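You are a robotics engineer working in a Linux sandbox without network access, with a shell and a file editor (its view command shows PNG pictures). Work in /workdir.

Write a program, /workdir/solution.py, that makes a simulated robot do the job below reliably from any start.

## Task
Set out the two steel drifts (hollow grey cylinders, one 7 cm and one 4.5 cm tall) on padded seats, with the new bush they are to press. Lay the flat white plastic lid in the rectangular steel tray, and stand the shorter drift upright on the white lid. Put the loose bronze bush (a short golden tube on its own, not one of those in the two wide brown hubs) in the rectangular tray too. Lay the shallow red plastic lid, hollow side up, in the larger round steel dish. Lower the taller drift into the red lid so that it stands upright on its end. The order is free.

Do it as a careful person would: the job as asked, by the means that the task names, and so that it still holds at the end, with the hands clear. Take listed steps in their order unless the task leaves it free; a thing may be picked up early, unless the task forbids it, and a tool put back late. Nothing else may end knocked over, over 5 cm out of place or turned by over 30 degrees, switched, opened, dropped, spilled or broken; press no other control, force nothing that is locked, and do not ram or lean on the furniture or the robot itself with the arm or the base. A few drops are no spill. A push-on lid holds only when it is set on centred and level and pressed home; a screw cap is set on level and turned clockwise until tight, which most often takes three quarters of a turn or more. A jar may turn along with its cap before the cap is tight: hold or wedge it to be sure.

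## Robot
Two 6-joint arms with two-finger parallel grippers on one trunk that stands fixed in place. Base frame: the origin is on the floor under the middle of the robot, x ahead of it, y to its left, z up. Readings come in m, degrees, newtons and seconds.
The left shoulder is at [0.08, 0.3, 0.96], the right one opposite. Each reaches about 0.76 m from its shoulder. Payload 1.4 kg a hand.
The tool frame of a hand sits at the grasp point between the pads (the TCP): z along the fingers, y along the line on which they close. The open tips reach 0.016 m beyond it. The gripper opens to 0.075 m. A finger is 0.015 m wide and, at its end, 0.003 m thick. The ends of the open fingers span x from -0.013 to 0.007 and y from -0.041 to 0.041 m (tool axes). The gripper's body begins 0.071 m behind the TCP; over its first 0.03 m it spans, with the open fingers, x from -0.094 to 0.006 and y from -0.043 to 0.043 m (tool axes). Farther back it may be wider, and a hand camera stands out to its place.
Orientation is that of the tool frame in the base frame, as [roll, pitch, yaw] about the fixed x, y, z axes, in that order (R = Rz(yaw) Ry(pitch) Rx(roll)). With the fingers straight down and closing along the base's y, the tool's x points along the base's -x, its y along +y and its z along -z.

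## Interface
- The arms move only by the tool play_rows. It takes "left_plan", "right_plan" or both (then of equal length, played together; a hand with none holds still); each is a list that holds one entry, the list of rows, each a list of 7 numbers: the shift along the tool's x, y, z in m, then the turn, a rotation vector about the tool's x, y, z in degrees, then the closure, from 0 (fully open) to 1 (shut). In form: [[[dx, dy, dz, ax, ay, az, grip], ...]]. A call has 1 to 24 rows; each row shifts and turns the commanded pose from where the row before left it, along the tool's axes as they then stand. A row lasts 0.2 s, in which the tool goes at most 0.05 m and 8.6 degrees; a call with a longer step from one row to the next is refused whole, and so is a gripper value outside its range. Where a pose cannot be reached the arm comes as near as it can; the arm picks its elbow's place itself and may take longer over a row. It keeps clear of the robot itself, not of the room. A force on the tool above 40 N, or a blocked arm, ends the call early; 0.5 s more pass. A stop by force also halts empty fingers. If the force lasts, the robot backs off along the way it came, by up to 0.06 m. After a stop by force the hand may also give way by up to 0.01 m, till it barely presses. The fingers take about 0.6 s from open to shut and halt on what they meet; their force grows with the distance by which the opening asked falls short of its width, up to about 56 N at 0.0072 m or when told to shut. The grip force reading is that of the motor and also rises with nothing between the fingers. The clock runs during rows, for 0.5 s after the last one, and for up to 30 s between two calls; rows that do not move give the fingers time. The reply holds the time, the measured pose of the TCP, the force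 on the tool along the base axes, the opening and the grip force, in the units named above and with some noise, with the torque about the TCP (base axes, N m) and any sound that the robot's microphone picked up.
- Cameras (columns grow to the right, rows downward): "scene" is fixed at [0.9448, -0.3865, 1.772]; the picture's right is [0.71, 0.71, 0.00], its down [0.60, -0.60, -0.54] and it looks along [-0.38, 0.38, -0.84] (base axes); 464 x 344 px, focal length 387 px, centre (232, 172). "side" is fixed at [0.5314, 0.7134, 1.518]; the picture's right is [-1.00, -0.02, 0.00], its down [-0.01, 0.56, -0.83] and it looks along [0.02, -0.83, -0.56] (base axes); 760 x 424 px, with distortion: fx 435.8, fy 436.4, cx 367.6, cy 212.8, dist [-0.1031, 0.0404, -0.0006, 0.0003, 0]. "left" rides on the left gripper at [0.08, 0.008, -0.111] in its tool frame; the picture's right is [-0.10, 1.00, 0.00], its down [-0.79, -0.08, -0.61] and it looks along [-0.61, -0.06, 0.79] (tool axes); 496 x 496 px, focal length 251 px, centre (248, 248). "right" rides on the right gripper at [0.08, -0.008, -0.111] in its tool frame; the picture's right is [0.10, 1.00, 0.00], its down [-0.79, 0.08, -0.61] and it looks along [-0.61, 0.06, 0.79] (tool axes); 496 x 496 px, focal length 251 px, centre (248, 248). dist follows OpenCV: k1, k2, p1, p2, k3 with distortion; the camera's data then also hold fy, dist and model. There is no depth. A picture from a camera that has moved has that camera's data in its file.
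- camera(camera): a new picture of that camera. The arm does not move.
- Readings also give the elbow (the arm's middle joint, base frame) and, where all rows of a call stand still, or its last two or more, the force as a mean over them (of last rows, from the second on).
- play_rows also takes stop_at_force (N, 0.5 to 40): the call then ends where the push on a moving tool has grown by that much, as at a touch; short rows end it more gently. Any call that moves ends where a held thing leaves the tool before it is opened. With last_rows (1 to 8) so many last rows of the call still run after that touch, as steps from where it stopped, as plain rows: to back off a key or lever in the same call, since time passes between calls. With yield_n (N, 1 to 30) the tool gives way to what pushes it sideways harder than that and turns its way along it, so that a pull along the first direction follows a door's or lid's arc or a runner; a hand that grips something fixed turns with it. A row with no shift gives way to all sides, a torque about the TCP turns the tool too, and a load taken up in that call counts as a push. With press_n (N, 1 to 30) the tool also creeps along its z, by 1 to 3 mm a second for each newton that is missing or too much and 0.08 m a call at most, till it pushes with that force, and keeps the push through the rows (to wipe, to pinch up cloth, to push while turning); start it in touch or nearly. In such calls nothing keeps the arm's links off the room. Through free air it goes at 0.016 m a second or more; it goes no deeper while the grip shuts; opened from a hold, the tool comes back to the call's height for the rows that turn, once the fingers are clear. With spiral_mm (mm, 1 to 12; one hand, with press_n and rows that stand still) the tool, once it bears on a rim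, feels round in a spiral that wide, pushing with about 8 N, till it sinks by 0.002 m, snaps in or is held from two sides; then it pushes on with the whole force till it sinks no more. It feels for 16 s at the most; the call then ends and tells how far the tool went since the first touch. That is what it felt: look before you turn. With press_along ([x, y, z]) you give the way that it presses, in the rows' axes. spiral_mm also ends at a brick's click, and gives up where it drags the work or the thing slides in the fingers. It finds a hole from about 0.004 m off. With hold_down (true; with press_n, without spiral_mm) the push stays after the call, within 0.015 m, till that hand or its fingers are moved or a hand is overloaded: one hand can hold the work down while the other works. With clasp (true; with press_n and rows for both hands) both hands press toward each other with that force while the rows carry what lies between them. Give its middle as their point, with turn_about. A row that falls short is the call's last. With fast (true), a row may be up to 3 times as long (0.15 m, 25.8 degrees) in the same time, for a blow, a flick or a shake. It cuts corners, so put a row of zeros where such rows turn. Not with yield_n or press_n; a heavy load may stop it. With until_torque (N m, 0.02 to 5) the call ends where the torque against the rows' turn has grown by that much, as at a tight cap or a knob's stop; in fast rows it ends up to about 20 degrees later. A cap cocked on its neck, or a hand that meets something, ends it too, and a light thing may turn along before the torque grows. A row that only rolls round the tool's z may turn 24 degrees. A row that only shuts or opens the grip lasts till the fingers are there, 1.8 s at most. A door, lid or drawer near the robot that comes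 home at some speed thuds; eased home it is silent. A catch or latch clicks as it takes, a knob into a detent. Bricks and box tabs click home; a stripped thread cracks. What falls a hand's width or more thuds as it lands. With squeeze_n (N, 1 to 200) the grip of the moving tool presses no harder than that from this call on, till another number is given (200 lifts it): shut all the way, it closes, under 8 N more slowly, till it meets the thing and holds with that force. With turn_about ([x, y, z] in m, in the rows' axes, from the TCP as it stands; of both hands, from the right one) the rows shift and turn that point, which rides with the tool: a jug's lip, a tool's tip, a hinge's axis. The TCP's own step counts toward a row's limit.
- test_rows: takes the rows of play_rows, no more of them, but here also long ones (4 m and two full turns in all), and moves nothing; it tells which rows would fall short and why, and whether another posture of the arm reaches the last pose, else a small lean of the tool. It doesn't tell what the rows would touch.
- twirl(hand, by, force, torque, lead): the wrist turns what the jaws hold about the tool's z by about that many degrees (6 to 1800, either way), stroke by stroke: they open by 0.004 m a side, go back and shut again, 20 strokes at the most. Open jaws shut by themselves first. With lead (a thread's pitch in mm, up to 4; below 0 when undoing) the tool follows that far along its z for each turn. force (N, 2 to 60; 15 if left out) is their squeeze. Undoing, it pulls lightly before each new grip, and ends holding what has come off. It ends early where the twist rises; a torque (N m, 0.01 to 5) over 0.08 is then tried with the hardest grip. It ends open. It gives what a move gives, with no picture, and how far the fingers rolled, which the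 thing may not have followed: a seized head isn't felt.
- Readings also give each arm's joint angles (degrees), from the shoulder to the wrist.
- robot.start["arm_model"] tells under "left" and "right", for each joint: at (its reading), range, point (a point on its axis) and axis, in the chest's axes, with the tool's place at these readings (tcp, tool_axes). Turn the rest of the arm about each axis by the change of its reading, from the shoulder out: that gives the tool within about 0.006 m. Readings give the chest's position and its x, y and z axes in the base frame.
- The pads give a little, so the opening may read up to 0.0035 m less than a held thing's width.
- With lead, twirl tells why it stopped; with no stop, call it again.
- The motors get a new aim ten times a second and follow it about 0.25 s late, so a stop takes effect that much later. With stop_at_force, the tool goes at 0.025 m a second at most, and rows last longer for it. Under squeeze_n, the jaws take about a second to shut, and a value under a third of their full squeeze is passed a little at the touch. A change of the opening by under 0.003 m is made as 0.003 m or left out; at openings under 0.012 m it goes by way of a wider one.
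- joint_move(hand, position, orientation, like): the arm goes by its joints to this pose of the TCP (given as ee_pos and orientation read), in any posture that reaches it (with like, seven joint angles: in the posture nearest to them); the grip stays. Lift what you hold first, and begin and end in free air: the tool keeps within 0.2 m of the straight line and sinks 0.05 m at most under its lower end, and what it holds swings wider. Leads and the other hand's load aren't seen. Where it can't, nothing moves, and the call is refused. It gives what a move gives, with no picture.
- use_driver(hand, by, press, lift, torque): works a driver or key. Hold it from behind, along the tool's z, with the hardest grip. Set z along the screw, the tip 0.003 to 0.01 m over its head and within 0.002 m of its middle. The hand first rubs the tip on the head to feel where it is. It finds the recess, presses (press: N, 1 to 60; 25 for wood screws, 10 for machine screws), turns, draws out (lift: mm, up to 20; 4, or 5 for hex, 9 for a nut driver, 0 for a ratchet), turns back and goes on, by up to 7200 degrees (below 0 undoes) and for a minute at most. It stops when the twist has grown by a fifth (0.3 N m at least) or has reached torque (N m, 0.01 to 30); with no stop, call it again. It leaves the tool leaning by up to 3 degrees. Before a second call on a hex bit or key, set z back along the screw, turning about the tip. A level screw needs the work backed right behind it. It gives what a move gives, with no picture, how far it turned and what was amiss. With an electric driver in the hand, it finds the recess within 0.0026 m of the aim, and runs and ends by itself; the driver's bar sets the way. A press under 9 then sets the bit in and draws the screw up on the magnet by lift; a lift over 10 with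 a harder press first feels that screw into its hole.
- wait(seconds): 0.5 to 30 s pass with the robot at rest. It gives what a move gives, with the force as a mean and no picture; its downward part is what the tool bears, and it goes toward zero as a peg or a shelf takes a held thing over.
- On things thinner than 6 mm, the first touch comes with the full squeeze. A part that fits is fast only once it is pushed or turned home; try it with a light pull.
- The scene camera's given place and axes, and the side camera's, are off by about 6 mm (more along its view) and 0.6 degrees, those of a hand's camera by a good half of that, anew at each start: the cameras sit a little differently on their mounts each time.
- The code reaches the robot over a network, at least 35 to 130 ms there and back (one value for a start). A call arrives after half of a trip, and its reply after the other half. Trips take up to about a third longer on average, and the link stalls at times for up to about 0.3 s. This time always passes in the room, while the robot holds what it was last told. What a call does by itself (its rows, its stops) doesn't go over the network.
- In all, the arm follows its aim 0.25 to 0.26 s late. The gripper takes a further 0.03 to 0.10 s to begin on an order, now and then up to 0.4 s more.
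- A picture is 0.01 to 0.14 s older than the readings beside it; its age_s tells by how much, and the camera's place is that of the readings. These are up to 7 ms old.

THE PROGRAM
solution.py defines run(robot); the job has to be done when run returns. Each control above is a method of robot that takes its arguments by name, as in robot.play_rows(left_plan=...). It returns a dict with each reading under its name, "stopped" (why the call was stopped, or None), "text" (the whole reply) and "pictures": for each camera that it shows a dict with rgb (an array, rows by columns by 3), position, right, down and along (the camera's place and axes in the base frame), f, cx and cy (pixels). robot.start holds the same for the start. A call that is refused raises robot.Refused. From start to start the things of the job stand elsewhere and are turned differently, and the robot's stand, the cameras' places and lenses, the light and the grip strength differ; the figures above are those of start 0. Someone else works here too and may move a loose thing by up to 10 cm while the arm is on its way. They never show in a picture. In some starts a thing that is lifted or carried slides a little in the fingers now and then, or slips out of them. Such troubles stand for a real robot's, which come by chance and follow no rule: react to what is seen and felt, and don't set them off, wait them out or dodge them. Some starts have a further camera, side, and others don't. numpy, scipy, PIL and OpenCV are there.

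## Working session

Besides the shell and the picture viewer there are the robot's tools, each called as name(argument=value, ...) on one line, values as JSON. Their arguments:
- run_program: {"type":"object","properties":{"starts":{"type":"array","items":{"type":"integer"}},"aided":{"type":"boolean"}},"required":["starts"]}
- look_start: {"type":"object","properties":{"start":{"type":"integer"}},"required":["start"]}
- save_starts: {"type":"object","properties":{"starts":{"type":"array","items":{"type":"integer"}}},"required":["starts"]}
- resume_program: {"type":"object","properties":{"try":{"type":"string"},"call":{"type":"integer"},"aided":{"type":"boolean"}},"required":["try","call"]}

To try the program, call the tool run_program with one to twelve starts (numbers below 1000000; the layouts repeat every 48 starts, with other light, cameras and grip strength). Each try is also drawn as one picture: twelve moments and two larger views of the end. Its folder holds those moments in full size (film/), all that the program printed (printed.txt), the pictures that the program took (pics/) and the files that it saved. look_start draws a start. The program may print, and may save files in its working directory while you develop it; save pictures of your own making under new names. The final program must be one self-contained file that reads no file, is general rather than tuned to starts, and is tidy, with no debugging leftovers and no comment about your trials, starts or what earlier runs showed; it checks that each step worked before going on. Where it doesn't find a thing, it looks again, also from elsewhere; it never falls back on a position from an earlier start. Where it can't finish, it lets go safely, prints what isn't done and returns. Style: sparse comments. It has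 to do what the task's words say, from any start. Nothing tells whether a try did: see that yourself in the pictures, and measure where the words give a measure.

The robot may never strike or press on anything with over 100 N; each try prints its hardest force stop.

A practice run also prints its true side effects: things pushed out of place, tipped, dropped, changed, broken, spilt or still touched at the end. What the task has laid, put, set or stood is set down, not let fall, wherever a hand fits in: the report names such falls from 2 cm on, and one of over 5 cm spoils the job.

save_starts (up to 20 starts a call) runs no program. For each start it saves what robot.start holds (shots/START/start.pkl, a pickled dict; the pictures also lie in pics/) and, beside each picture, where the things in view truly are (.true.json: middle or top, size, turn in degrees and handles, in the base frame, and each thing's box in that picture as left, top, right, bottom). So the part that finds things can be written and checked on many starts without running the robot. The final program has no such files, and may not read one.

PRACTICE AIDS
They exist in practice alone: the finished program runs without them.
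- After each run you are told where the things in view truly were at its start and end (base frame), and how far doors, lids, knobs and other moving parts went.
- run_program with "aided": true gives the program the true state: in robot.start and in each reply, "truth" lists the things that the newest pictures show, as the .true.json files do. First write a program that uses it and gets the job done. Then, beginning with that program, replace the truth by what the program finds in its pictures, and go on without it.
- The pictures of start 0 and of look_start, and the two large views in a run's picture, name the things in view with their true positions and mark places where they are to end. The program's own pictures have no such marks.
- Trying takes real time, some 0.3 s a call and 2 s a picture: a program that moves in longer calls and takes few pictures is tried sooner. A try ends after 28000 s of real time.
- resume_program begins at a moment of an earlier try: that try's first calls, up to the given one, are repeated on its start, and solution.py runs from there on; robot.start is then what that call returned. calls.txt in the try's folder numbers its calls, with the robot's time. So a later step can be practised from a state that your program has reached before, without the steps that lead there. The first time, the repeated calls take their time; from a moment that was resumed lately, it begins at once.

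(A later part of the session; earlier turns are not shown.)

View /workdir/dev/m.png

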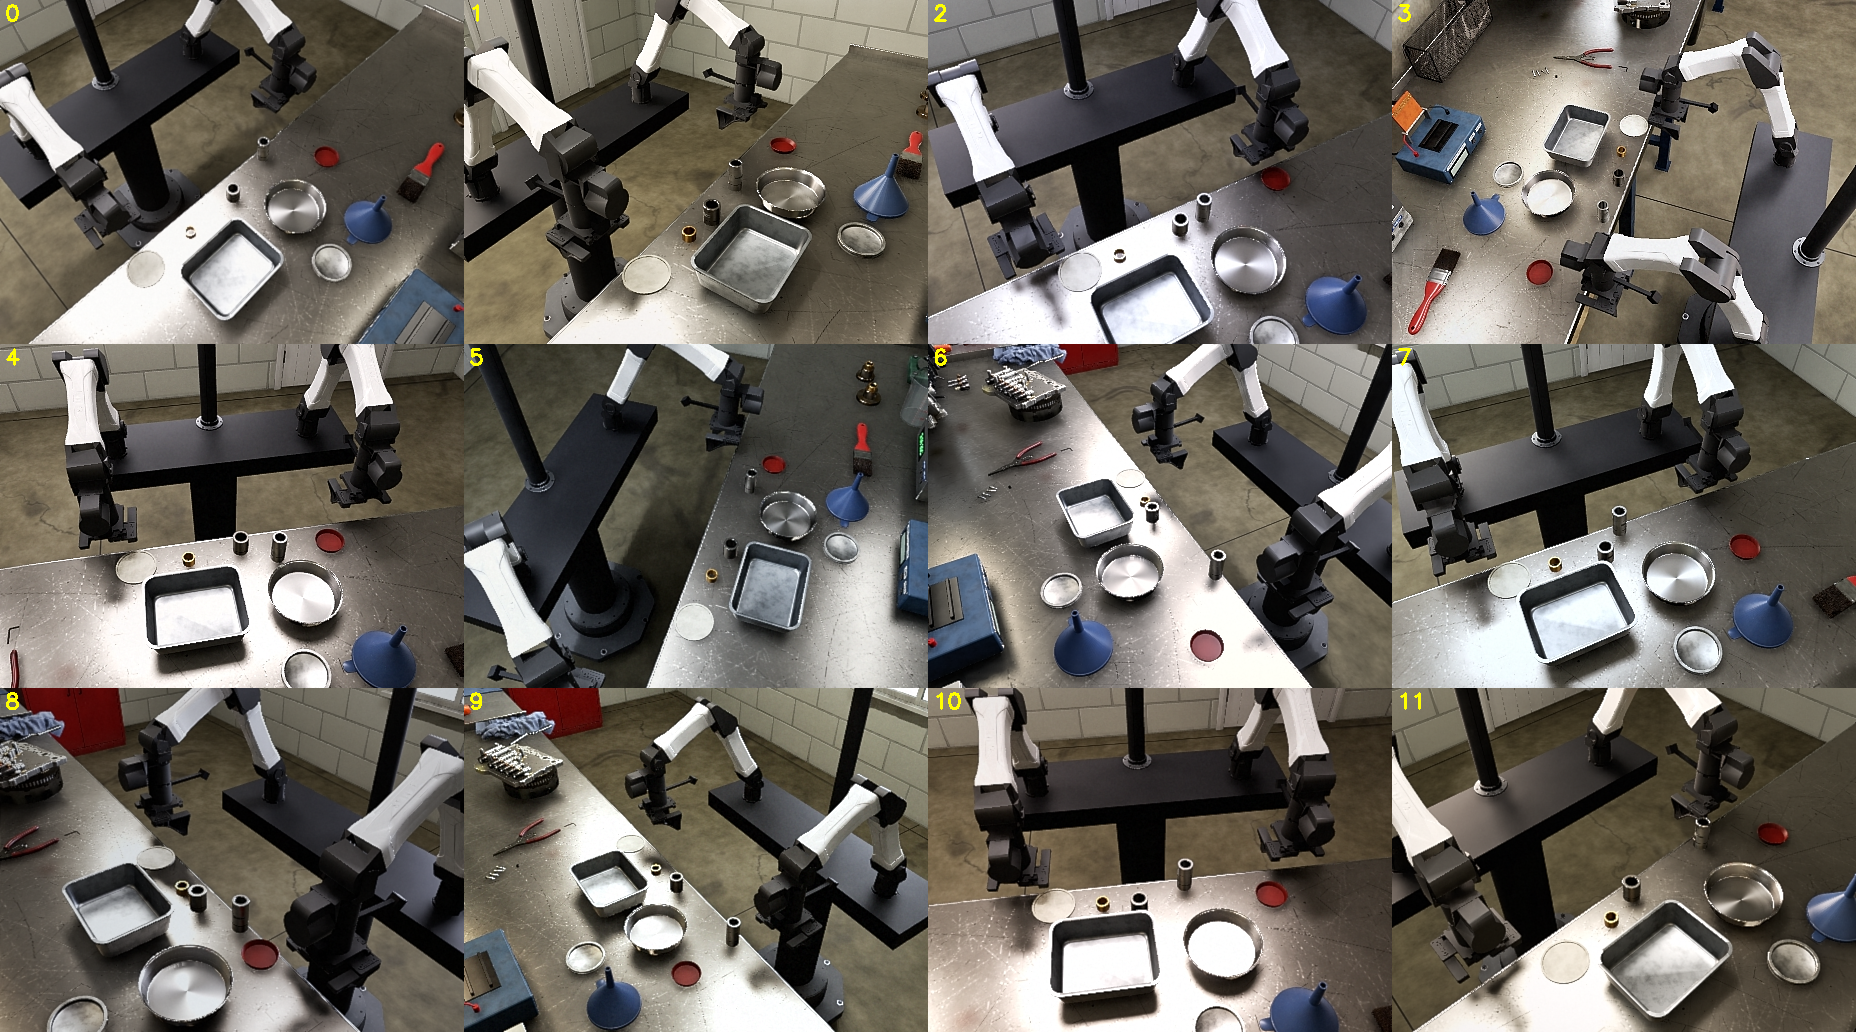

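```bash
cd /workdir; cat > dev/crop.py <<'E'
import pickle, sys, json, numpy as np, cv2
name=sys.argv[1]; cams=sys.argv[2].split(','); ss=eval(sys.argv[3]); cols=int(sys.argv[4])
ims=[]
for s in ss:
  for cam in cams:
    d=pickle.load(open(f'shots/{s}/start.pkl','rb'))
    if cam not in d['pictures']: continue
    im=d['pictures'][cam]['rgb'][:,:,::-1].copy()
    for t in json.load(open(f'shots/{s}/pics/000_{cam}.true.json'))['things']:
        if t['name']==name and 'box' in t:
            l,tp,r,b=t['box']; c=((l+r)//2,(tp+b)//2); h=int(max(r-l,b-tp)*0.75)
            cr=cv2.getRectSubPix(im,(2*h,2*h),c)
            cr=cv2.resize(cr,(300,300),interpolation=cv2.INTER_CUBIC)
            cv2.putText(cr,f'{s} {cam}',(5,20),0,0.6,(0,255,255),2)
            ims.append(cr)
while len(ims)%cols: ims.append(np.zeros_like(ims[0]))
cv2.imwrite('dev/m.png',np.vstack([np.hstack(ims[i:i+cols]) for i in range(0,len(ims),cols)]))
E
python3 dev/crop.py "tub lid" scene,right,side "[1,4,7,8,11,36,10]" 6
```

```text
(no output)
```

View /workdir/dev/m.png

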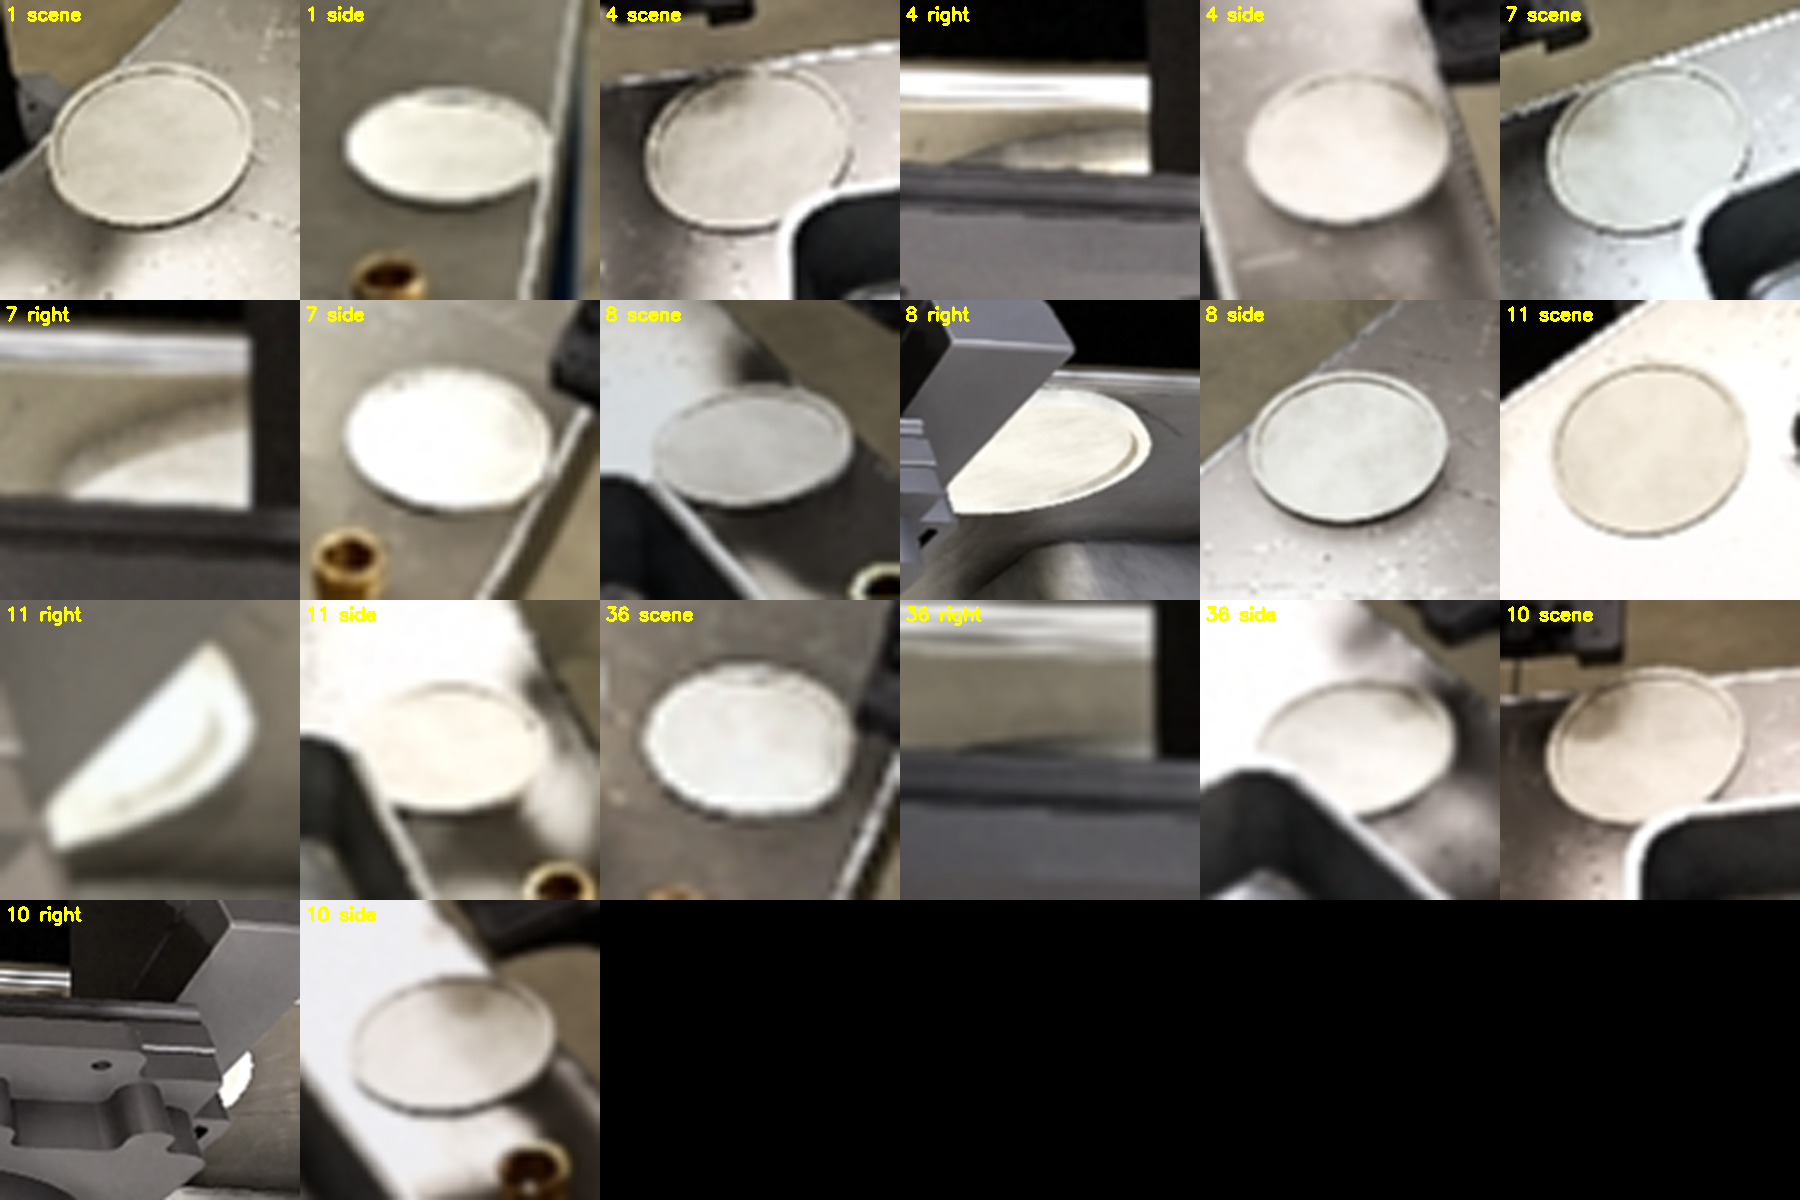

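```bash
cd /workdir; cat > dev/kin.py <<'E'
import numpy as np
from scipy.spatial.transform import Rotation as Rot

def rpy(o): return Rot.from_euler('xyz', o, degrees=True).as_matrix()
def rv(v): return Rot.from_rotvec(v).as_matrix()
def tool(az, tilt, roll=0.0):
    return rv([0,0,np.radians(az)]) @ rv([0,-np.radians(tilt),0]) @ np.diag([-1.,1,-1]) @ rv([0,0,np.radians(roll)])

def fk(m, q, chest=np.array([0,0,0.96])):
    p=np.array(m['tcp']); R=np.array(m['tool_axes']).T
    for i in range(6,-1,-1):
        a=np.array(m['axis'][i])
        if not a.any(): continue
        Q=rv(a/np.linalg.norm(a)*np.radians(q[i]-m['at'][i])); c=np.array(m['point'][i])
        p=c+Q@(p-c); R=Q@R
    return p+chest,R

L1,L2,L3,L4,OFF,BEND=0.264,0.2522,0.0738,0.1668,0.0435,13.77
def ik(side,p,R):
    s=1 if side=='left' else -1
    P=p-L4*R[:,2]-OFF*R[:,0]-np.array([0.06,0.3*s,0.96])
    az=np.arctan2(P[1],P[0]); Rl=rv([0,0,-az])@R; z=Rl[:,2]
    ph=np.arctan2(z[0],-z[2]); side_a=np.arcsin(z[1])
    r=np.hypot(P[0],P[1])-0.02-L3*np.sin(ph); h=P[2]+L3*np.cos(ph)
    d=np.hypot(r,h)
    R0=rv([0,-ph,0])@rv([side_a,0,0])@np.diag([-1.,1,-1])
    M=R0.T@Rl; roll=np.degrees(np.arctan2(M[1,0],M[0,0]))
    c=np.clip((d*d-L1*L1-L2*L2)/(2*L1*L2),-1,1); e=np.arccos(c)
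    q2=np.degrees(np.arctan2(r,h)-np.arctan2(L2*np.sin(e),L1+L2*np.cos(e)))
    q3=np.degrees(e)+BEND; q4=180-np.degrees(ph)-q2-q3
    return np.array([-s*np.degrees(az),q2,0,q3,q4,90+s*np.degrees(side_a),-s*roll]), L1+L2-d
if __name__=='__main__':
    import pickle
    d=pickle.load(open('shots/0/start.pkl','rb'))
    rng=np.random.default_rng(0)
    for side in('left','right'):
        m=d['arm_model'][side]
        for k in range(3):
            q=np.array(m['at'])+rng.uniform(-30,30,7); q[2]=0
            p,R=fk(m,q); print(np.round(q,1),np.round(ik(side,p,R)[0]-q,2))
    for tilt in (0,10,20,30,40,45,50,55,60,65,70,80,90):
        row=[]
        for roll in (0,45,90,115):
          for z in (0.91,0.94,0.97):
            best=0
            for r in np.arange(0.3,0.8,0.002):
                q,mg=ik('left',np.array([0.06+r,0.3,z]),tool(0,tilt,roll))
                if mg>0.003 and abs(q[4])<87: best=r
            row.append(best)
        print(tilt,np.round(row,3), 'cam dz %.3f'%(0.111*np.cos(np.radians(tilt))-0.08*np.sin(np.radians(tilt))))
E
python3 dev/kin.py; python3 - <<'E'
import pickle,cv2,numpy as np
ims=[]
for s,cam,b in [(0,'side',(340,290,560,424)),(8,'scene',(120,10,260,160)),(23,'side',None),(36,'side',None)]:
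    d=pickle.load(open(f'/workdir/shots/{s}/start.pkl','rb')); im=d['pictures'][cam]['rgb'][:,:,::-1]
    if b: im=im[b[1]:b[3],b[0]:b[2]]
    im=cv2.resize(im,(int(im.shape[1]*500/im.shape[0]),500),interpolation=cv2.INTER_CUBIC)
    ims.append(cv2.copyMakeBorder(im,0,0,0,900-im.shape[1],0))
cv2.imwrite('/workdir/dev/m.png',np.vstack([np.hstack(ims[:2]),np.hstack(ims[2:])]))
E
```

```text
[  8.5  12.7   0.   64.4  78.5 114.7   6.1] [ 0.05 -0.12  0.    0.15 -0.    0.01  0.04]
[ 14.1  29.1   0.  112.4  29.9 111.4 -28.2] [-0.   -0.11  0.    0.12  0.   -0.   -0.  ]
[ 14.1   7.    0.   95.9  47.7  85.3 -28.6] [-0.04 -0.1   0.    0.12 -0.   -0.03 -0.04]
[-22.8  37.    0.  100.3  53.  119.4  28.6] [ 0.07 -0.08  0.    0.11  0.01 -0.01  0.09]
[ 10.8  35.8   0.   86.7  38.1 102.9   1.3] [ 0.02 -0.13  0.    0.2  -0.06  0.    0.02]
[-11.7  25.9   0.  119.4  51.4  93.9 -11. ] [-0.01 -0.13  0.    0.09  0.04  0.   -0.  ]
0 [0.444 0.422 0.392 0.456 0.434 0.404 0.486 0.464 0.432 0.506 0.482 0.452] cam dz 0.111
10 [0.492 0.48  0.46  0.506 0.492 0.474 0.536 0.524 0.506 0.556 0.544 0.528] cam dz 0.095
20 [0.536 0.524 0.508 0.55  0.536 0.522 0.582 0.57  0.554 0.602 0.59  0.576] cam dz 0.077
30 [0.582 0.57  0.556 0.594 0.582 0.568 0.626 0.614 0.602 0.644 0.634 0.622] cam dz 0.056
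40 [0.628 0.616 0.602 0.638 0.628 0.616 0.668 0.658 0.646 0.684 0.676 0.666] cam dz 0.034
45 [0.648 0.638 0.626 0.66  0.65  0.638 0.686 0.678 0.668 0.702 0.696 0.686] cam dz 0.022
50 [0.67  0.66  0.648 0.68  0.67  0.66  0.704 0.696 0.688 0.718 0.712 0.704] cam dz 0.010
55 [0.69  0.68  0.67  0.698 0.69  0.68  0.72  0.714 0.706 0.734 0.728 0.72 ] cam dz -0.002
60 [0.708 0.7   0.69  0.716 0.708 0.7   0.734 0.728 0.722 0.746 0.742 0.736] cam dz -0.014
65 [0.724 0.718 0.71  0.73  0.724 0.718 0.746 0.742 0.736 0.756 0.752 0.748] cam dz -0.026
70 [0.738 0.732 0.726 0.744 0.738 0.732 0.756 0.752 0.748 0.764 0.762 0.758] cam dz -0.037
80 [0.76  0.758 0.752 0.762 0.76  0.756 0.768 0.768 0.764 0.77  0.772 0.77 ] cam dz -0.060
90 [0.772 0.772 0.77  0.772 0.772 0.77  0.768 0.77  0.772 0.766 0.77  0.772] cam dz -0.080
```

View /workdir/dev/m.png

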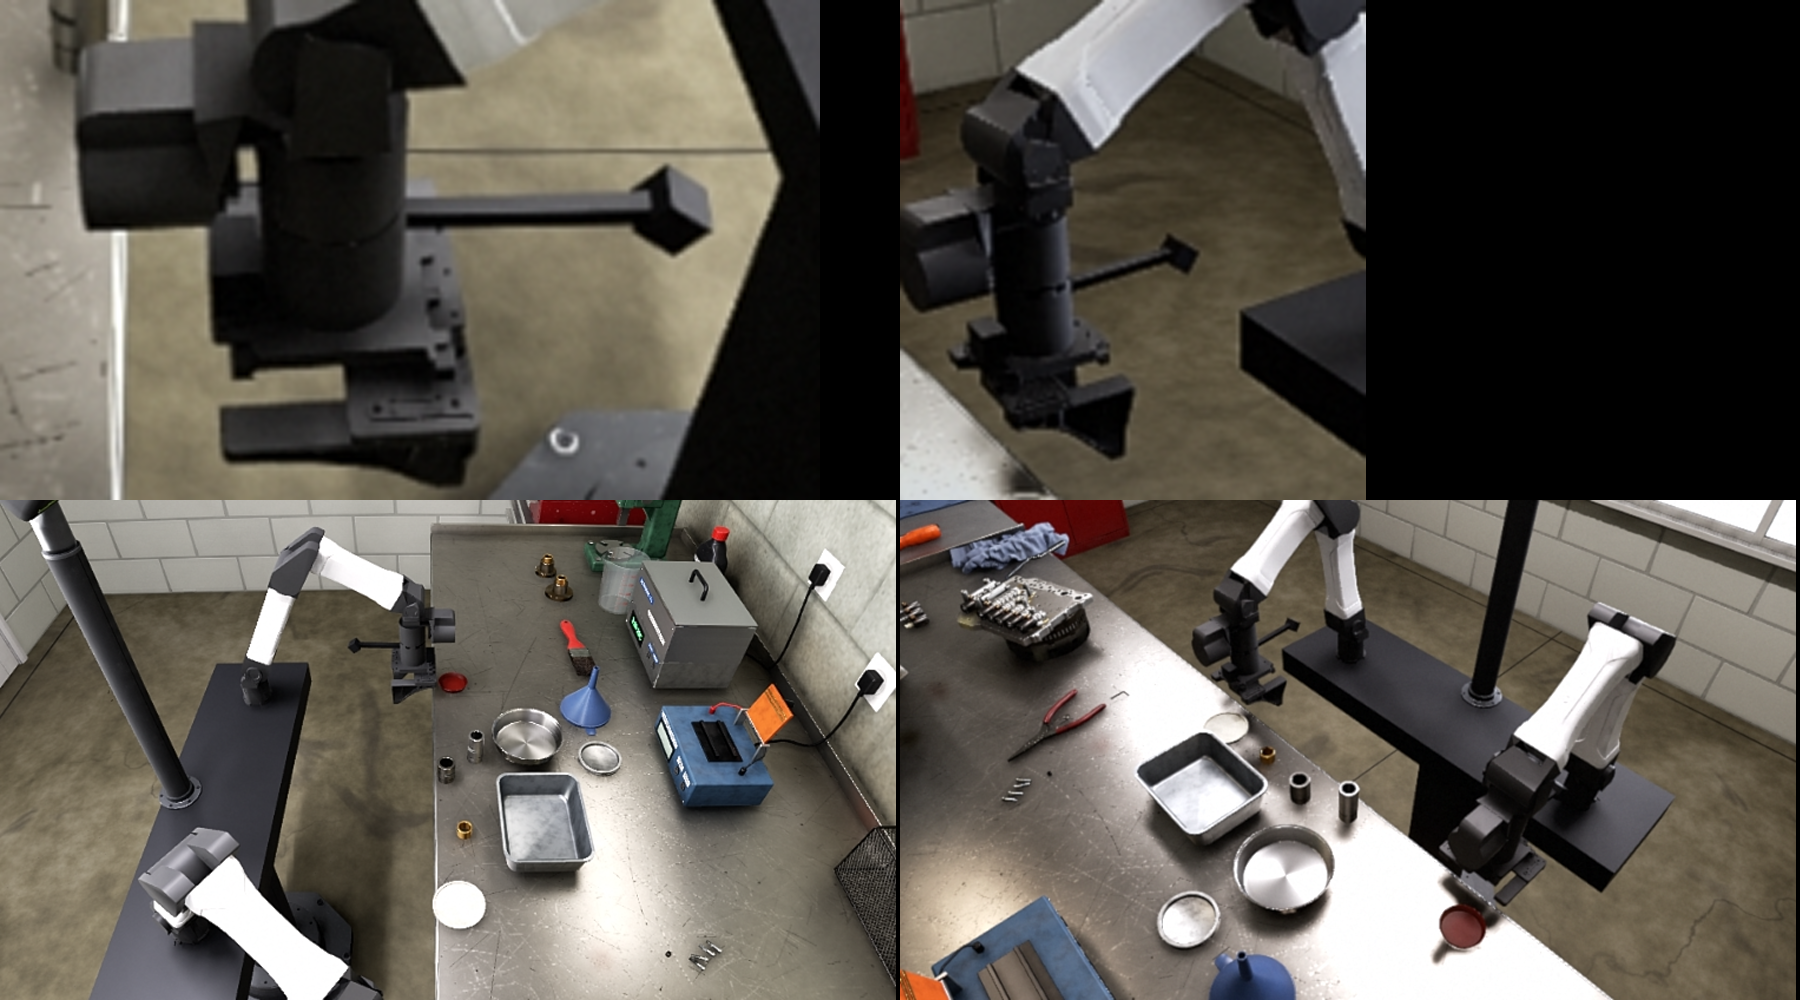

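```bash
cd /workdir; cat > dev/xlib.py <<'E'
import pickle, json, cv2
np.set_printoptions(precision=4, suppress=True, linewidth=200)
LOG=[]
class Hand:
    def __init__(s, robot, side):
        s.r=robot; s.side=side; s.last=robot.start
        s.p,s.R=s.pose(); s.g=0.0
    def pose(s):
        return np.array(s.last[s.side+'_ee_pos']), rpy(s.last[s.side+'_orientation'])
    def rows(s,p,R,g,v,w):
        n=int(max(1,np.ceil(np.linalg.norm(p-s.p)/v),np.ceil(np.degrees(Rot.from_matrix(s.R.T@R).magnitude())/w)))
        d=Rot.from_matrix(s.R.T@R).as_rotvec()/n; out=[]; Rc=s.R
        for i in range(n):
            out.append([*(Rc.T@(p-s.p)/n),*np.degrees(d),g]); Rc=Rc@rv(d)
        return [[float(x) for x in r] for r in out]
    def go(s,p=None,R=None,g=None,v=0.03,w=7,still=0,tag='',**kw):
        p=s.p if p is None else np.array(p,float); R=s.R if R is None else R; g=s.g if g is None else g
        rows=s.rows(p,R,g,v,w)+[[0,0,0,0,0,0,g]]*still
        for i in range(0,len(rows),24):
            s.last=s.r.play_rows(**{s.side+'_plan':[rows[i:i+24]]},**kw)
            if s.last['stopped']: break
        s.p,s.R,s.g=p,R,g
        s.show(tag)
        return s.last
    def show(s,tag=''):
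        pm,Rm=s.pose(); L=s.last
        print(f"{tag} t={L['time']} {s.side[0]} cmd",s.p,'err mm',np.round((pm-s.p)*1e3,1),'deg',np.round(np.degrees(Rot.from_matrix(Rm@s.R.T).as_rotvec()),1),'F',L[s.side+'_force'],'gap',L[s.side+'_finger_gap'],L[s.side+'_finger_force'],L['stopped'] or '', list(L.get('pictures',{})) or '')
def snap(robot,cam,tag=''):
    r=robot.camera(camera=cam); LOG.append((tag,cam,r)); pickle.dump(LOG,open('log.pkl','wb')); return r
def thing(r,name,h=None):
    for t in r['truth'] if isinstance(r['truth'],list) else r['truth']['things']:
        if t['name']==name and 'centre' in t and (h is None or abs(t['size'][2]-h)<0.005): return t
def azim(side,p): return np.degrees(np.arctan2(p[1]-(0.3 if side=='left' else -0.3),p[0]-0.06))
E
cat > dev/mk.sh <<'E'
#!/bin/bash
cd /workdir
(sed '/^if __name__/,$d' dev/kin.py; cat dev/xlib.py; cat $1) > solution.py
E
chmod +x dev/mk.sh
cat > dev/e1.py <<'E'
def run(robot):
    print(robot.start['truth'])
    r=Hand(robot,'right'); l=Hand(robot,'left')
    r.go(still=2,tag='zero'); print(r.last['text']); print(r.last.keys())
    r.go(r.p+[-0.02,0,0.15],tag='up')
    r.go(still=2,tag='zero'); r.go(still=2,tag='zero')
    W=np.array([0.582,-0.313,0.9])
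    r.go(W+[-0.03,0,0.14],tool(0,30),tag='above'); snap(robot,'right')
    r.go(still=2,tag='zero')
    r.go(W+[0,0,0.07],tool(0,40),tag='above'); snap(robot,'right')
    r.go(W+[0,0,0.035],tool(0,40),tag='above'); snap(robot,'right'); snap(robot,'scene'); snap(robot,'side')
    r.go(g=1,tag='shut');snap(robot,'right')
    r.go([0.66,-0.42,1.0],tool(-11,50),tag='free')
    r.go([0.66,-0.42,0.94],tag='free')
    r.go([0.66,-0.42,0.89],v=0.004,stop_at_force=5,tag='touch'); print(r.last['text']); snap(robot,'right')
    r.p,r.R=r.pose()
    r.go(still=2,tag='zero')
    r.go(r.p+[0,0,0.1],tag='up')
    r.go([0.73,-0.42,1.03],tool(-11,75),tag='free')
    r.go([0.73,-0.42,0.90],v=0.006,stop_at_force=5,tag='touch'); print(r.last['text']); snap(robot,'side')
    r.p,r.R=r.pose()
    r.go(r.p+[0,0,0.1],tag='up')
    l.go(l.p+[-0.02,0,0.15],tag='up')
    l.go([0.687,0.234,1.0],tool(-6,50),tag='above'); snap(robot,'left')
    l.go([0.687,0.234,0.95],tool(-6,50),tag='above'); snap(robot,'left')
    l.go([0.687,0.234,1.06],tool(-6,55),tag='above')
    l.go([0.70,0.05,1.06],tool(-21,60),tag='above'); snap(robot,'left'); snap(robot,'side'); snap(robot,'scene')
E
dev/mk.sh dev/e1.py
```

```text
(no output)
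```

run_program(starts=[0], aided=true)

```text
start 0: the program ran to its end; ended at 37 s after 35 calls; force stops 1, the hardest at 40 N; side effects: red lid is still touched; picture: runs/004_start0/film.png
truly, at the start (base frame, m): tub lid middle [0.582, -0.313, 0.902], turned -95.0 degrees; steel parts tray top [0.73, -0.18, 0.902], turned -90.0 degrees; bush drift middle [0.591, -0.034, 0.922], turned 74.0 degrees; spare bronze bush middle [0.59, -0.18, 0.91], turned -90.0 degrees; red lid middle [0.687, 0.234, 0.906], turned 77.0 degrees; dish top [0.73, 0.04, 0.914], turned -90.0 degrees; bush drift middle [0.558, 0.115, 0.935], turned 132.0 degrees; red lid top [0.687, 0.234, 0.904], turned 77.0 degrees; steel parts tray middle [0.73, -0.18, 0.928], turned -90.0 degrees; hex key middle [0.704, -0.534, 0.902], turned -175.0 degrees; steel parts dish middle [0.73, 0.04, 0.921], turned -90.0 degrees
truly, at the end (base frame, m): tub lid middle [0.582, -0.313, 0.902], turned -95.0 degrees; steel parts tray top [0.73, -0.18, 0.902], turned -90.0 degrees; bush drift middle [0.591, -0.034, 0.922], turned 74.0 degrees; spare bronze bush middle [0.59, -0.18, 0.91], turned -90.0 degrees; red lid middle [0.685, 0.243, 0.906], turned 73.0 degrees; dish top [0.73, 0.04, 0.914], turned -90.0 degrees; bush drift middle [0.558, 0.115, 0.935], turned 132.0 degrees; red lid top [0.685, 0.243, 0.904], turned 73.0 degrees; steel parts dish middle [0.73, 0.04, 0.921], turned -90.0 degrees; ring pliers middle [0.844, -0.528, 0.906], turned -90.0 degrees; funnel middle [0.88, 0.14, 0.962], turned -90.0 degrees; pliers handle middle [0.831, -0.576, 0.906], turned to -0.0 degrees (shut 0.0, open 24.0); spacer sleeve middle [0.909, -0.423, 0.903], turned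 -90.0 degrees; valve body bolt middle [0.951, -0.44, 0.904], turned 131.0 degrees; valve body bolt middle [0.958, -0.431, 0.904], turned 159.0 degrees; servo cover middle [0.88, 0.0, 0.906], turned -90.0 degrees
truly, parts that move: pliers handle turns from 0 (shut) to 24 (open) degrees: -0 at the start, -0 to -0 on the way, -0 at the end
 far along as the tool got
zero t=18.6 r cmd [ 0.6614 -0.4184  0.9264] err mm [-0.8 -0.1 -0.7] deg [ 0.1  0.3 -0.2] F [-3.4, 0.0, -1.7] gap 0.0 42.6  
up t=20.0 r cmd [ 0.6614 -0.4184  1.0264] err mm [ 0.9 -0.8 13.3] deg [-0.3 -1.4 -0.2] F [-4.9, 0.3, -0.9] gap 0.0 43.4  
free t=21.4 r cmd [ 0.73 -0.42  1.03] err mm [-1.7 -4.6 10. ] deg [-0.1 -0.4 -0.2] F [3.9, -2.0, 1.8] gap 0.0 43.0  
touch t=25.7 r cmd [ 0.73 -0.42  0.9 ] err mm [-1.  -3.6 65.6] deg [-0.1 -0.6 -0.1] F [-6.3, 0.8, -0.7] gap 0.0 43.3 stopped in row 15 (right hand): the force on the tool changed by as much as was asked; the commanded pose now lies on the row's line, as far along as the tool got 
time: 25.7
left_ee_pos: [0.3976, 0.2975, 0.8855]
left_orientation: [-179.9, 0.4, 179.4]
left_force: [-0.6, -0.7, -0.8]
left_ft_torque: [-0.04, -0.01, -0.01]
left_finger_gap: 0.0751
left_finger_force: 0.0
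left_joint angles: [0.4, 26.5, 0.0, 93.4, 59.7, 89.9, -0.3]
left_elbow: [0.198, 0.2989, 1.196]
right_ee_pos: [0.729, -0.4236, 0.9656]
right_orientation: [-179.9, 75.6, 169.0]
right_force: [-6.3, 0.8, -0.7]
right_ft_torque: [0.01, 0.19, 0.01]
right_finger_gap: 0.0
right_finger_force: 43.3
right_joint angles: [-10.3, 48.0, 0.0, 71.6, -15.2, 90.8, 0.2]
right_elbow: [0.273, -0.3389, 1.1371]
right joints allow a turn about the tool's z of: [110.0, -120.0]
chest position: [-0.0001, 0.0001, 0.9599]
chest axes: [[1.0, 0.0, 0.0001], [0.0, 1.0, 0.0], [-0.0001, 0.0, 1.0]]
stopped in row 15 (right hand): the force on the tool changed by as much as was asked; the commanded pose now lies on the row's line, as far along as the tool got
up t=27.3 r cmd [ 0.729  -0.4236  1.0656] err mm [  3.   -1.1 -16.1] deg [ 0.2  1.9 -0.4] F [-1.1, 0.4, -2.1] gap 0.0 42.8  
up t=29.1 l cmd [0.3777 0.2982 1.0354] err mm [ 19.6  -0.7 -24.9] deg [-0.  -3.4 -0.1] F [-0.2, -0.1, -5.3] gap 0.0751 0.0  
above t=31.9 l cmd [0.687 0.234 1.   ] err mm [ -1.7   2.5 -13.1] deg [-0.2 -0.2  0.2] F [-14.6, 1.8, -5.7] gap 0.0751 0.0  
above t=33.1 l cmd [0.687 0.234 0.95 ] err mm [  6.1  -0.1 -13.5] deg [-0.2 -0.7  0.2] F [13.3, -1.4, 3.9] gap 0.0749 0.0  
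above t=34.7 l cmd [0.687 0.234 1.06 ] err mm [2.8 0.5 1.2] deg [-0.2 -2.3  0.2] F [-5.7, 0.2, -2.1] gap 0.0751 0.1  
above t=36.1 l cmd [0.7  0.05 1.06] err mm [-11.7 115.2 -54.8] deg [2.1 7.4 9.2] F [-3.0, 0.4, -4.1] gap 0.0751 0.1 stopped in row 5 (left hand): the force on the tool passed its limit at 40 N (the readings are from after the stop); the commanded pose is now the measured one
```

```bash
cd /workdir; ls runs/004_start0 runs/004_start0/pics; cut -c1-260 runs/004_start0/printed.txt | head -70 | grep -v '^left_\|^chest'; cat runs/004_start0/calls.txt | cut -c1-150| tail -12
```

```text
runs/004_start0:
calls.txt
film
film.png
log.pkl
pics
printed.txt
solution.py

runs/004_start0/pics:
000_left.json
000_left.png
000_right.json
000_right.png
000_scene.json
000_scene.png
000_side.json
000_side.png
007_right.json
007_right.png
010_right.json
010_right.png
013_right.json
013_right.png
014_scene.json
014_scene.png
015_side.json
015_side.png
017_right.json
017_right.png
022_right.json
022_right.png
028_side.json
028_side.png
033_left.json
033_left.png
035_left.json
035_left.png
038_left.json
038_left.png
039_side.json
039_side.png
040_scene.json
040_scene.png
[{'name': 'tub lid', 'centre': [0.582, -0.313, 0.902], 'size': [0.089, 0.089, 0.005], 'yaw': -95.0, 'tilt': 0, 'foot_top_z': [0.9, 0.905]}, {'name': 'steel parts tray', 'top': [0.73, -0.18, 0.902], 'size': [0.16, 0.12], 'yaw': -90.0}, {'name': 'bush drift', 'c
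zero t=1.2 r cmd [ 0.3967 -0.3008  0.8845] err mm [ 0.  -0.2  0. ] deg [-0.  -0.  -0.1] F [0.2, 0.0, 0.2] gap 0.0751 0.1  
time: 1.2
right_ee_pos: [0.3967, -0.301, 0.8845]
right_orientation: [179.6, -0.1, 179.9]
right_force: [0.2, 0.0, 0.2]
right_mean force: [-0.26, -0.15, -0.3]
right_ft_torque: [-0.04, 0.02, -0.02]
right_finger_gap: 0.0751
right_finger_force: 0.1
right_joint angles: [-0.3, 26.8, 0.0, 93.3, 60.0, 89.6, -0.3]
right_elbow: [0.1989, -0.3009, 1.1961]
right joints allow a turn about the tool's z of: [120.0, -120.0]
dict_keys(['stopped', 'text', 'time', 'left_ee_pos', 'left_orientation', 'left_force', 'left_mean force', 'left_ft_torque', 'left_finger_gap', 'left_finger_force', 'left_joint angles', 'left_elbow', 'right_ee_pos', 'right_orientation', 'right_force', 'right_me
up t=3.0 r cmd [ 0.3767 -0.3008  1.0345] err mm [  1.    0.3 -23.5] deg [-0.   0.9 -0. ] F [-0.4, 0.0, -3.0] gap 0.0751 0.0  
zero t=4.2 r cmd [ 0.3767 -0.3008  1.0345] err mm [  1.1   0.3 -23.4] deg [-0.   0.9 -0. ] F [-0.4, 1.0, -1.2] gap 0.0751 0.0  
zero t=5.5 r cmd [ 0.3767 -0.3008  1.0345] err mm [  1.2   0.3 -23.3] deg [-0.   0.8  0. ] F [0.3, 0.4, -1.2] gap 0.0751 0.0  
above t=7.3 r cmd [ 0.552 -0.313  1.04 ] err mm [ -4.3   3.  -15.1] deg [-0.1  0.3 -0.2] F [-9.7, 1.0, -5.1] gap 0.0751 0.1  
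zero t=8.8 r cmd [ 0.552 -0.313  1.04 ] err mm [ -3.8   3.  -14.7] deg [-0.1  0.2 -0.2] F [-5.8, -0.3, -3.7] gap 0.0751 0.1  
above t=10.0 r cmd [ 0.582 -0.313  0.97 ] err mm [  2.4   1.9 -19.2] deg [-0.2  0.3 -0.1] F [4.2, 0.3, 1.6] gap 0.0751 0.2  
above t=11.2 r cmd [ 0.582 -0.313  0.935] err mm [ 3.2  1.6 -7.8] deg [-0.2 -1.  -0.2] F [0.0, 0.6, 3.0] gap 0.0751 0.1  
shut t=12.8 r cmd [ 0.582 -0.313  0.935] err mm [ 3.1  2.1 -7.9] deg [-0.2 -1.  -0.1] F [0.7, -0.4, 2.5] gap 0.0 43.2  
free t=14.8 r cmd [ 0.66 -0.42  1.  ] err mm [ 1.5  1.4 -9.9] deg [-0.2 -0.5  0.5] F [0.6, 0.3, 0.3] gap 0.0 43.1  
free t=16.0 r cmd [ 0.66 -0.42  0.94] err mm [ 1.8  1.1 -5. ] deg [-0.3 -0.9  0.4] F [-2.5, 0.5, 1.9] gap 0.0 43.1  
touch t=17.2 r cmd [ 0.66 -0.42  0.89] err mm [ 1.4  1.6 36.4] deg [-0.2 -0.3  0.4] F [0.2, 0.5, -0.5] gap 0.0 43.4 stopped in row 3 (right hand): the force on the tool changed by as much as was asked; the commanded pose now lies on the row's line, as far alon
time: 17.2
right_ee_pos: [0.6614, -0.4184, 0.9264]
right_orientation: [-179.8, 50.3, 169.6]
right_force: [0.2, 0.5, -0.5]
right_ft_torque: [0.02, 0.0, 0.02]
right_finger_gap: 0.0
right_finger_force: 43.4
right_joint angles: [-11.2, 44.9, 0.0, 66.5, 18.4, 89.6, -0.5]
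right_elbow: [0.2619, -0.3401, 1.1471]
right joints allow a turn about the tool's z of: [120.0, -120.0]
stopped in row 3 (right hand): the force on the tool changed by as much as was asked; the commanded pose now lies on the row's line, as far along as the tool got
zero t=18.6 r cmd [ 0.6614 -0.4184  0.9264] err mm [-0.8 -0.1 -0.7] deg [ 0.1  0.3 -0.2] F [-3.4, 0.0, -1.7] gap 0.0 42.6  
up t=20.0 r cmd [ 0.6614 -0.4184  1.0264] err mm [ 0.9 -0.8 13.3] deg [-0.3 -1.4 -0.2] F [-4.9, 0.3, -0.9] gap 0.0 43.4  
free t=21.4 r cmd [ 0.73 -0.42  1.03] err mm [-1.7 -4.6 10. ] deg [-0.1 -0.4 -0.2] F [3.9, -2.0, 1.8] gap 0.0 43.0  
touch t=25.7 r cmd [ 0.73 -0.42  0.9 ] err mm [-1.  -3.6 65.6] deg [-0.1 -0.6 -0.1] F [-6.3, 0.8, -0.7] gap 0.0 43.3 stopped in row 15 (right hand): the force on the tool changed by as much as was asked; the commanded pose now lies on the row's line, as far al
time: 25.7
24 25.8 s camera
25 27.3 s play_rows
26 29.1 s play_rows
27 31.9 s play_rows
28 32.0 s camera
29 33.1 s play_rows
30 33.2 s camera
31 34.7 s play_rows
32 36.1 s play_rows
33 36.2 s camera
34 36.4 s camera
35 36.5 s camera
```

View /workdir/runs/004_start0/film.png

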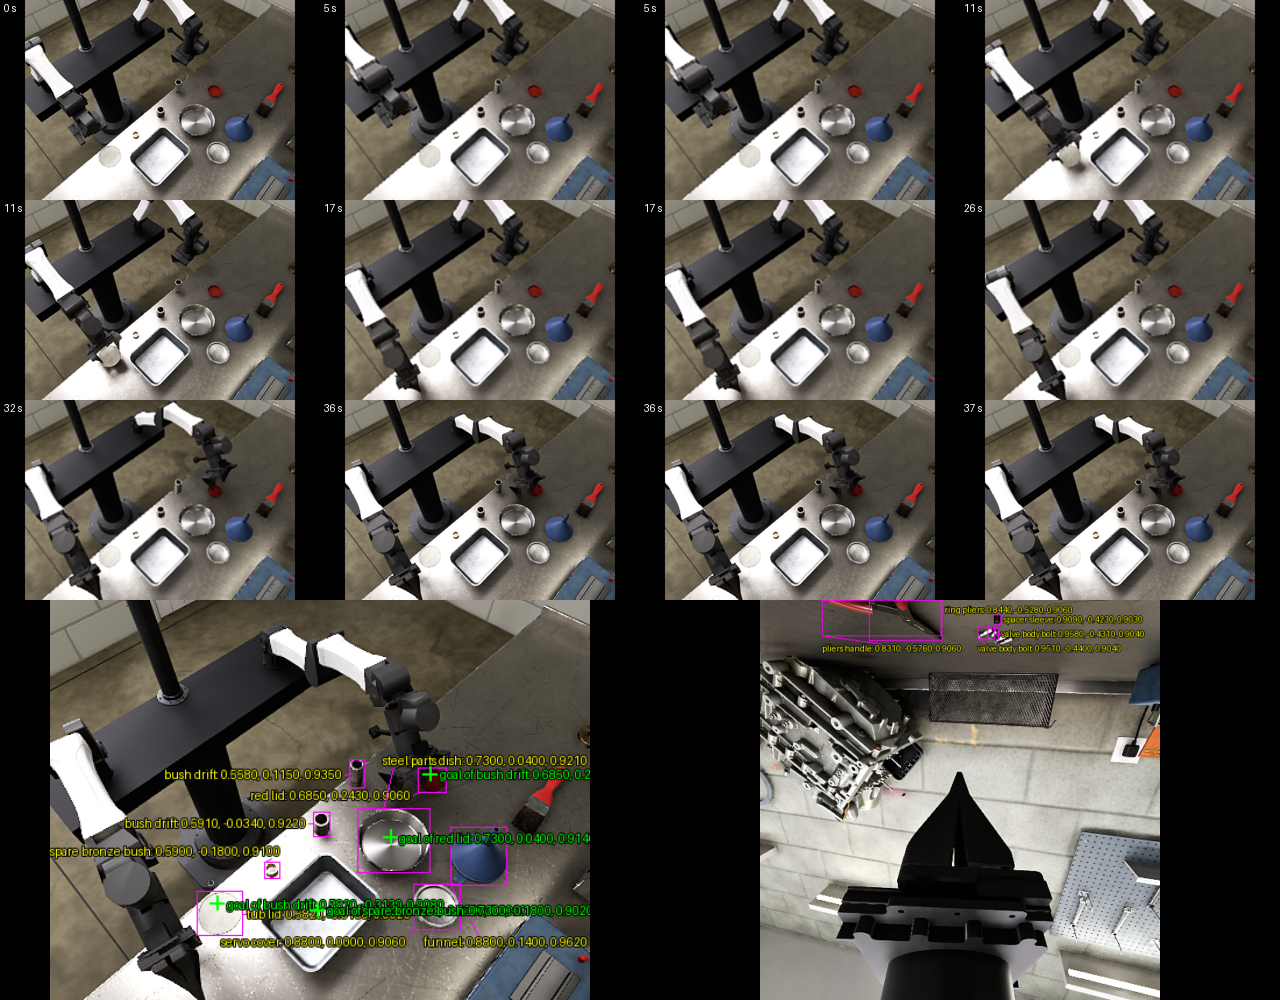

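```bash
cd /workdir; cat > dev/pm.py <<'E'
import sys,cv2,glob,numpy as np
run=sys.argv[1]; names=sys.argv[2].split(','); cols=int(sys.argv[3]); H=int(sys.argv[4]) if len(sys.argv)>4 else 496
ims=[]
for n in names:
  for f in sorted(glob.glob(f'runs/{run}*/pics/{n}*.png')):
    im=cv2.imread(f); im=cv2.resize(im,(int(im.shape[1]*H/im.shape[0]),H),interpolation=cv2.INTER_AREA if H<im.shape[0] else cv2.INTER_CUBIC)
    cv2.putText(im,f.split('/')[-1][:-4],(5,20),0,0.6,(0,255,255),2); ims.append(im)
rows=[np.hstack(ims[i:i+cols]) for i in range(0,len(ims),cols)]
w=max(r.shape[1] for r in rows)
cv2.imwrite('dev/m.png',np.vstack([cv2.copyMakeBorder(r,0,0,0,w-r.shape[1],0) for r in rows]))
E
python3 dev/pm.py 004 007,010,013,017,033,035,038,022,028,039 4 440; python3 -c "
import pickle
L=pickle.load(open('runs/004_start0/log.pkl','rb'))
for t,c,r in L[-5:]: print(c,r['text'][:700] if c!='side' else '')
"
```

```text
left taken
left taken
left taken
side 
scene taken
```

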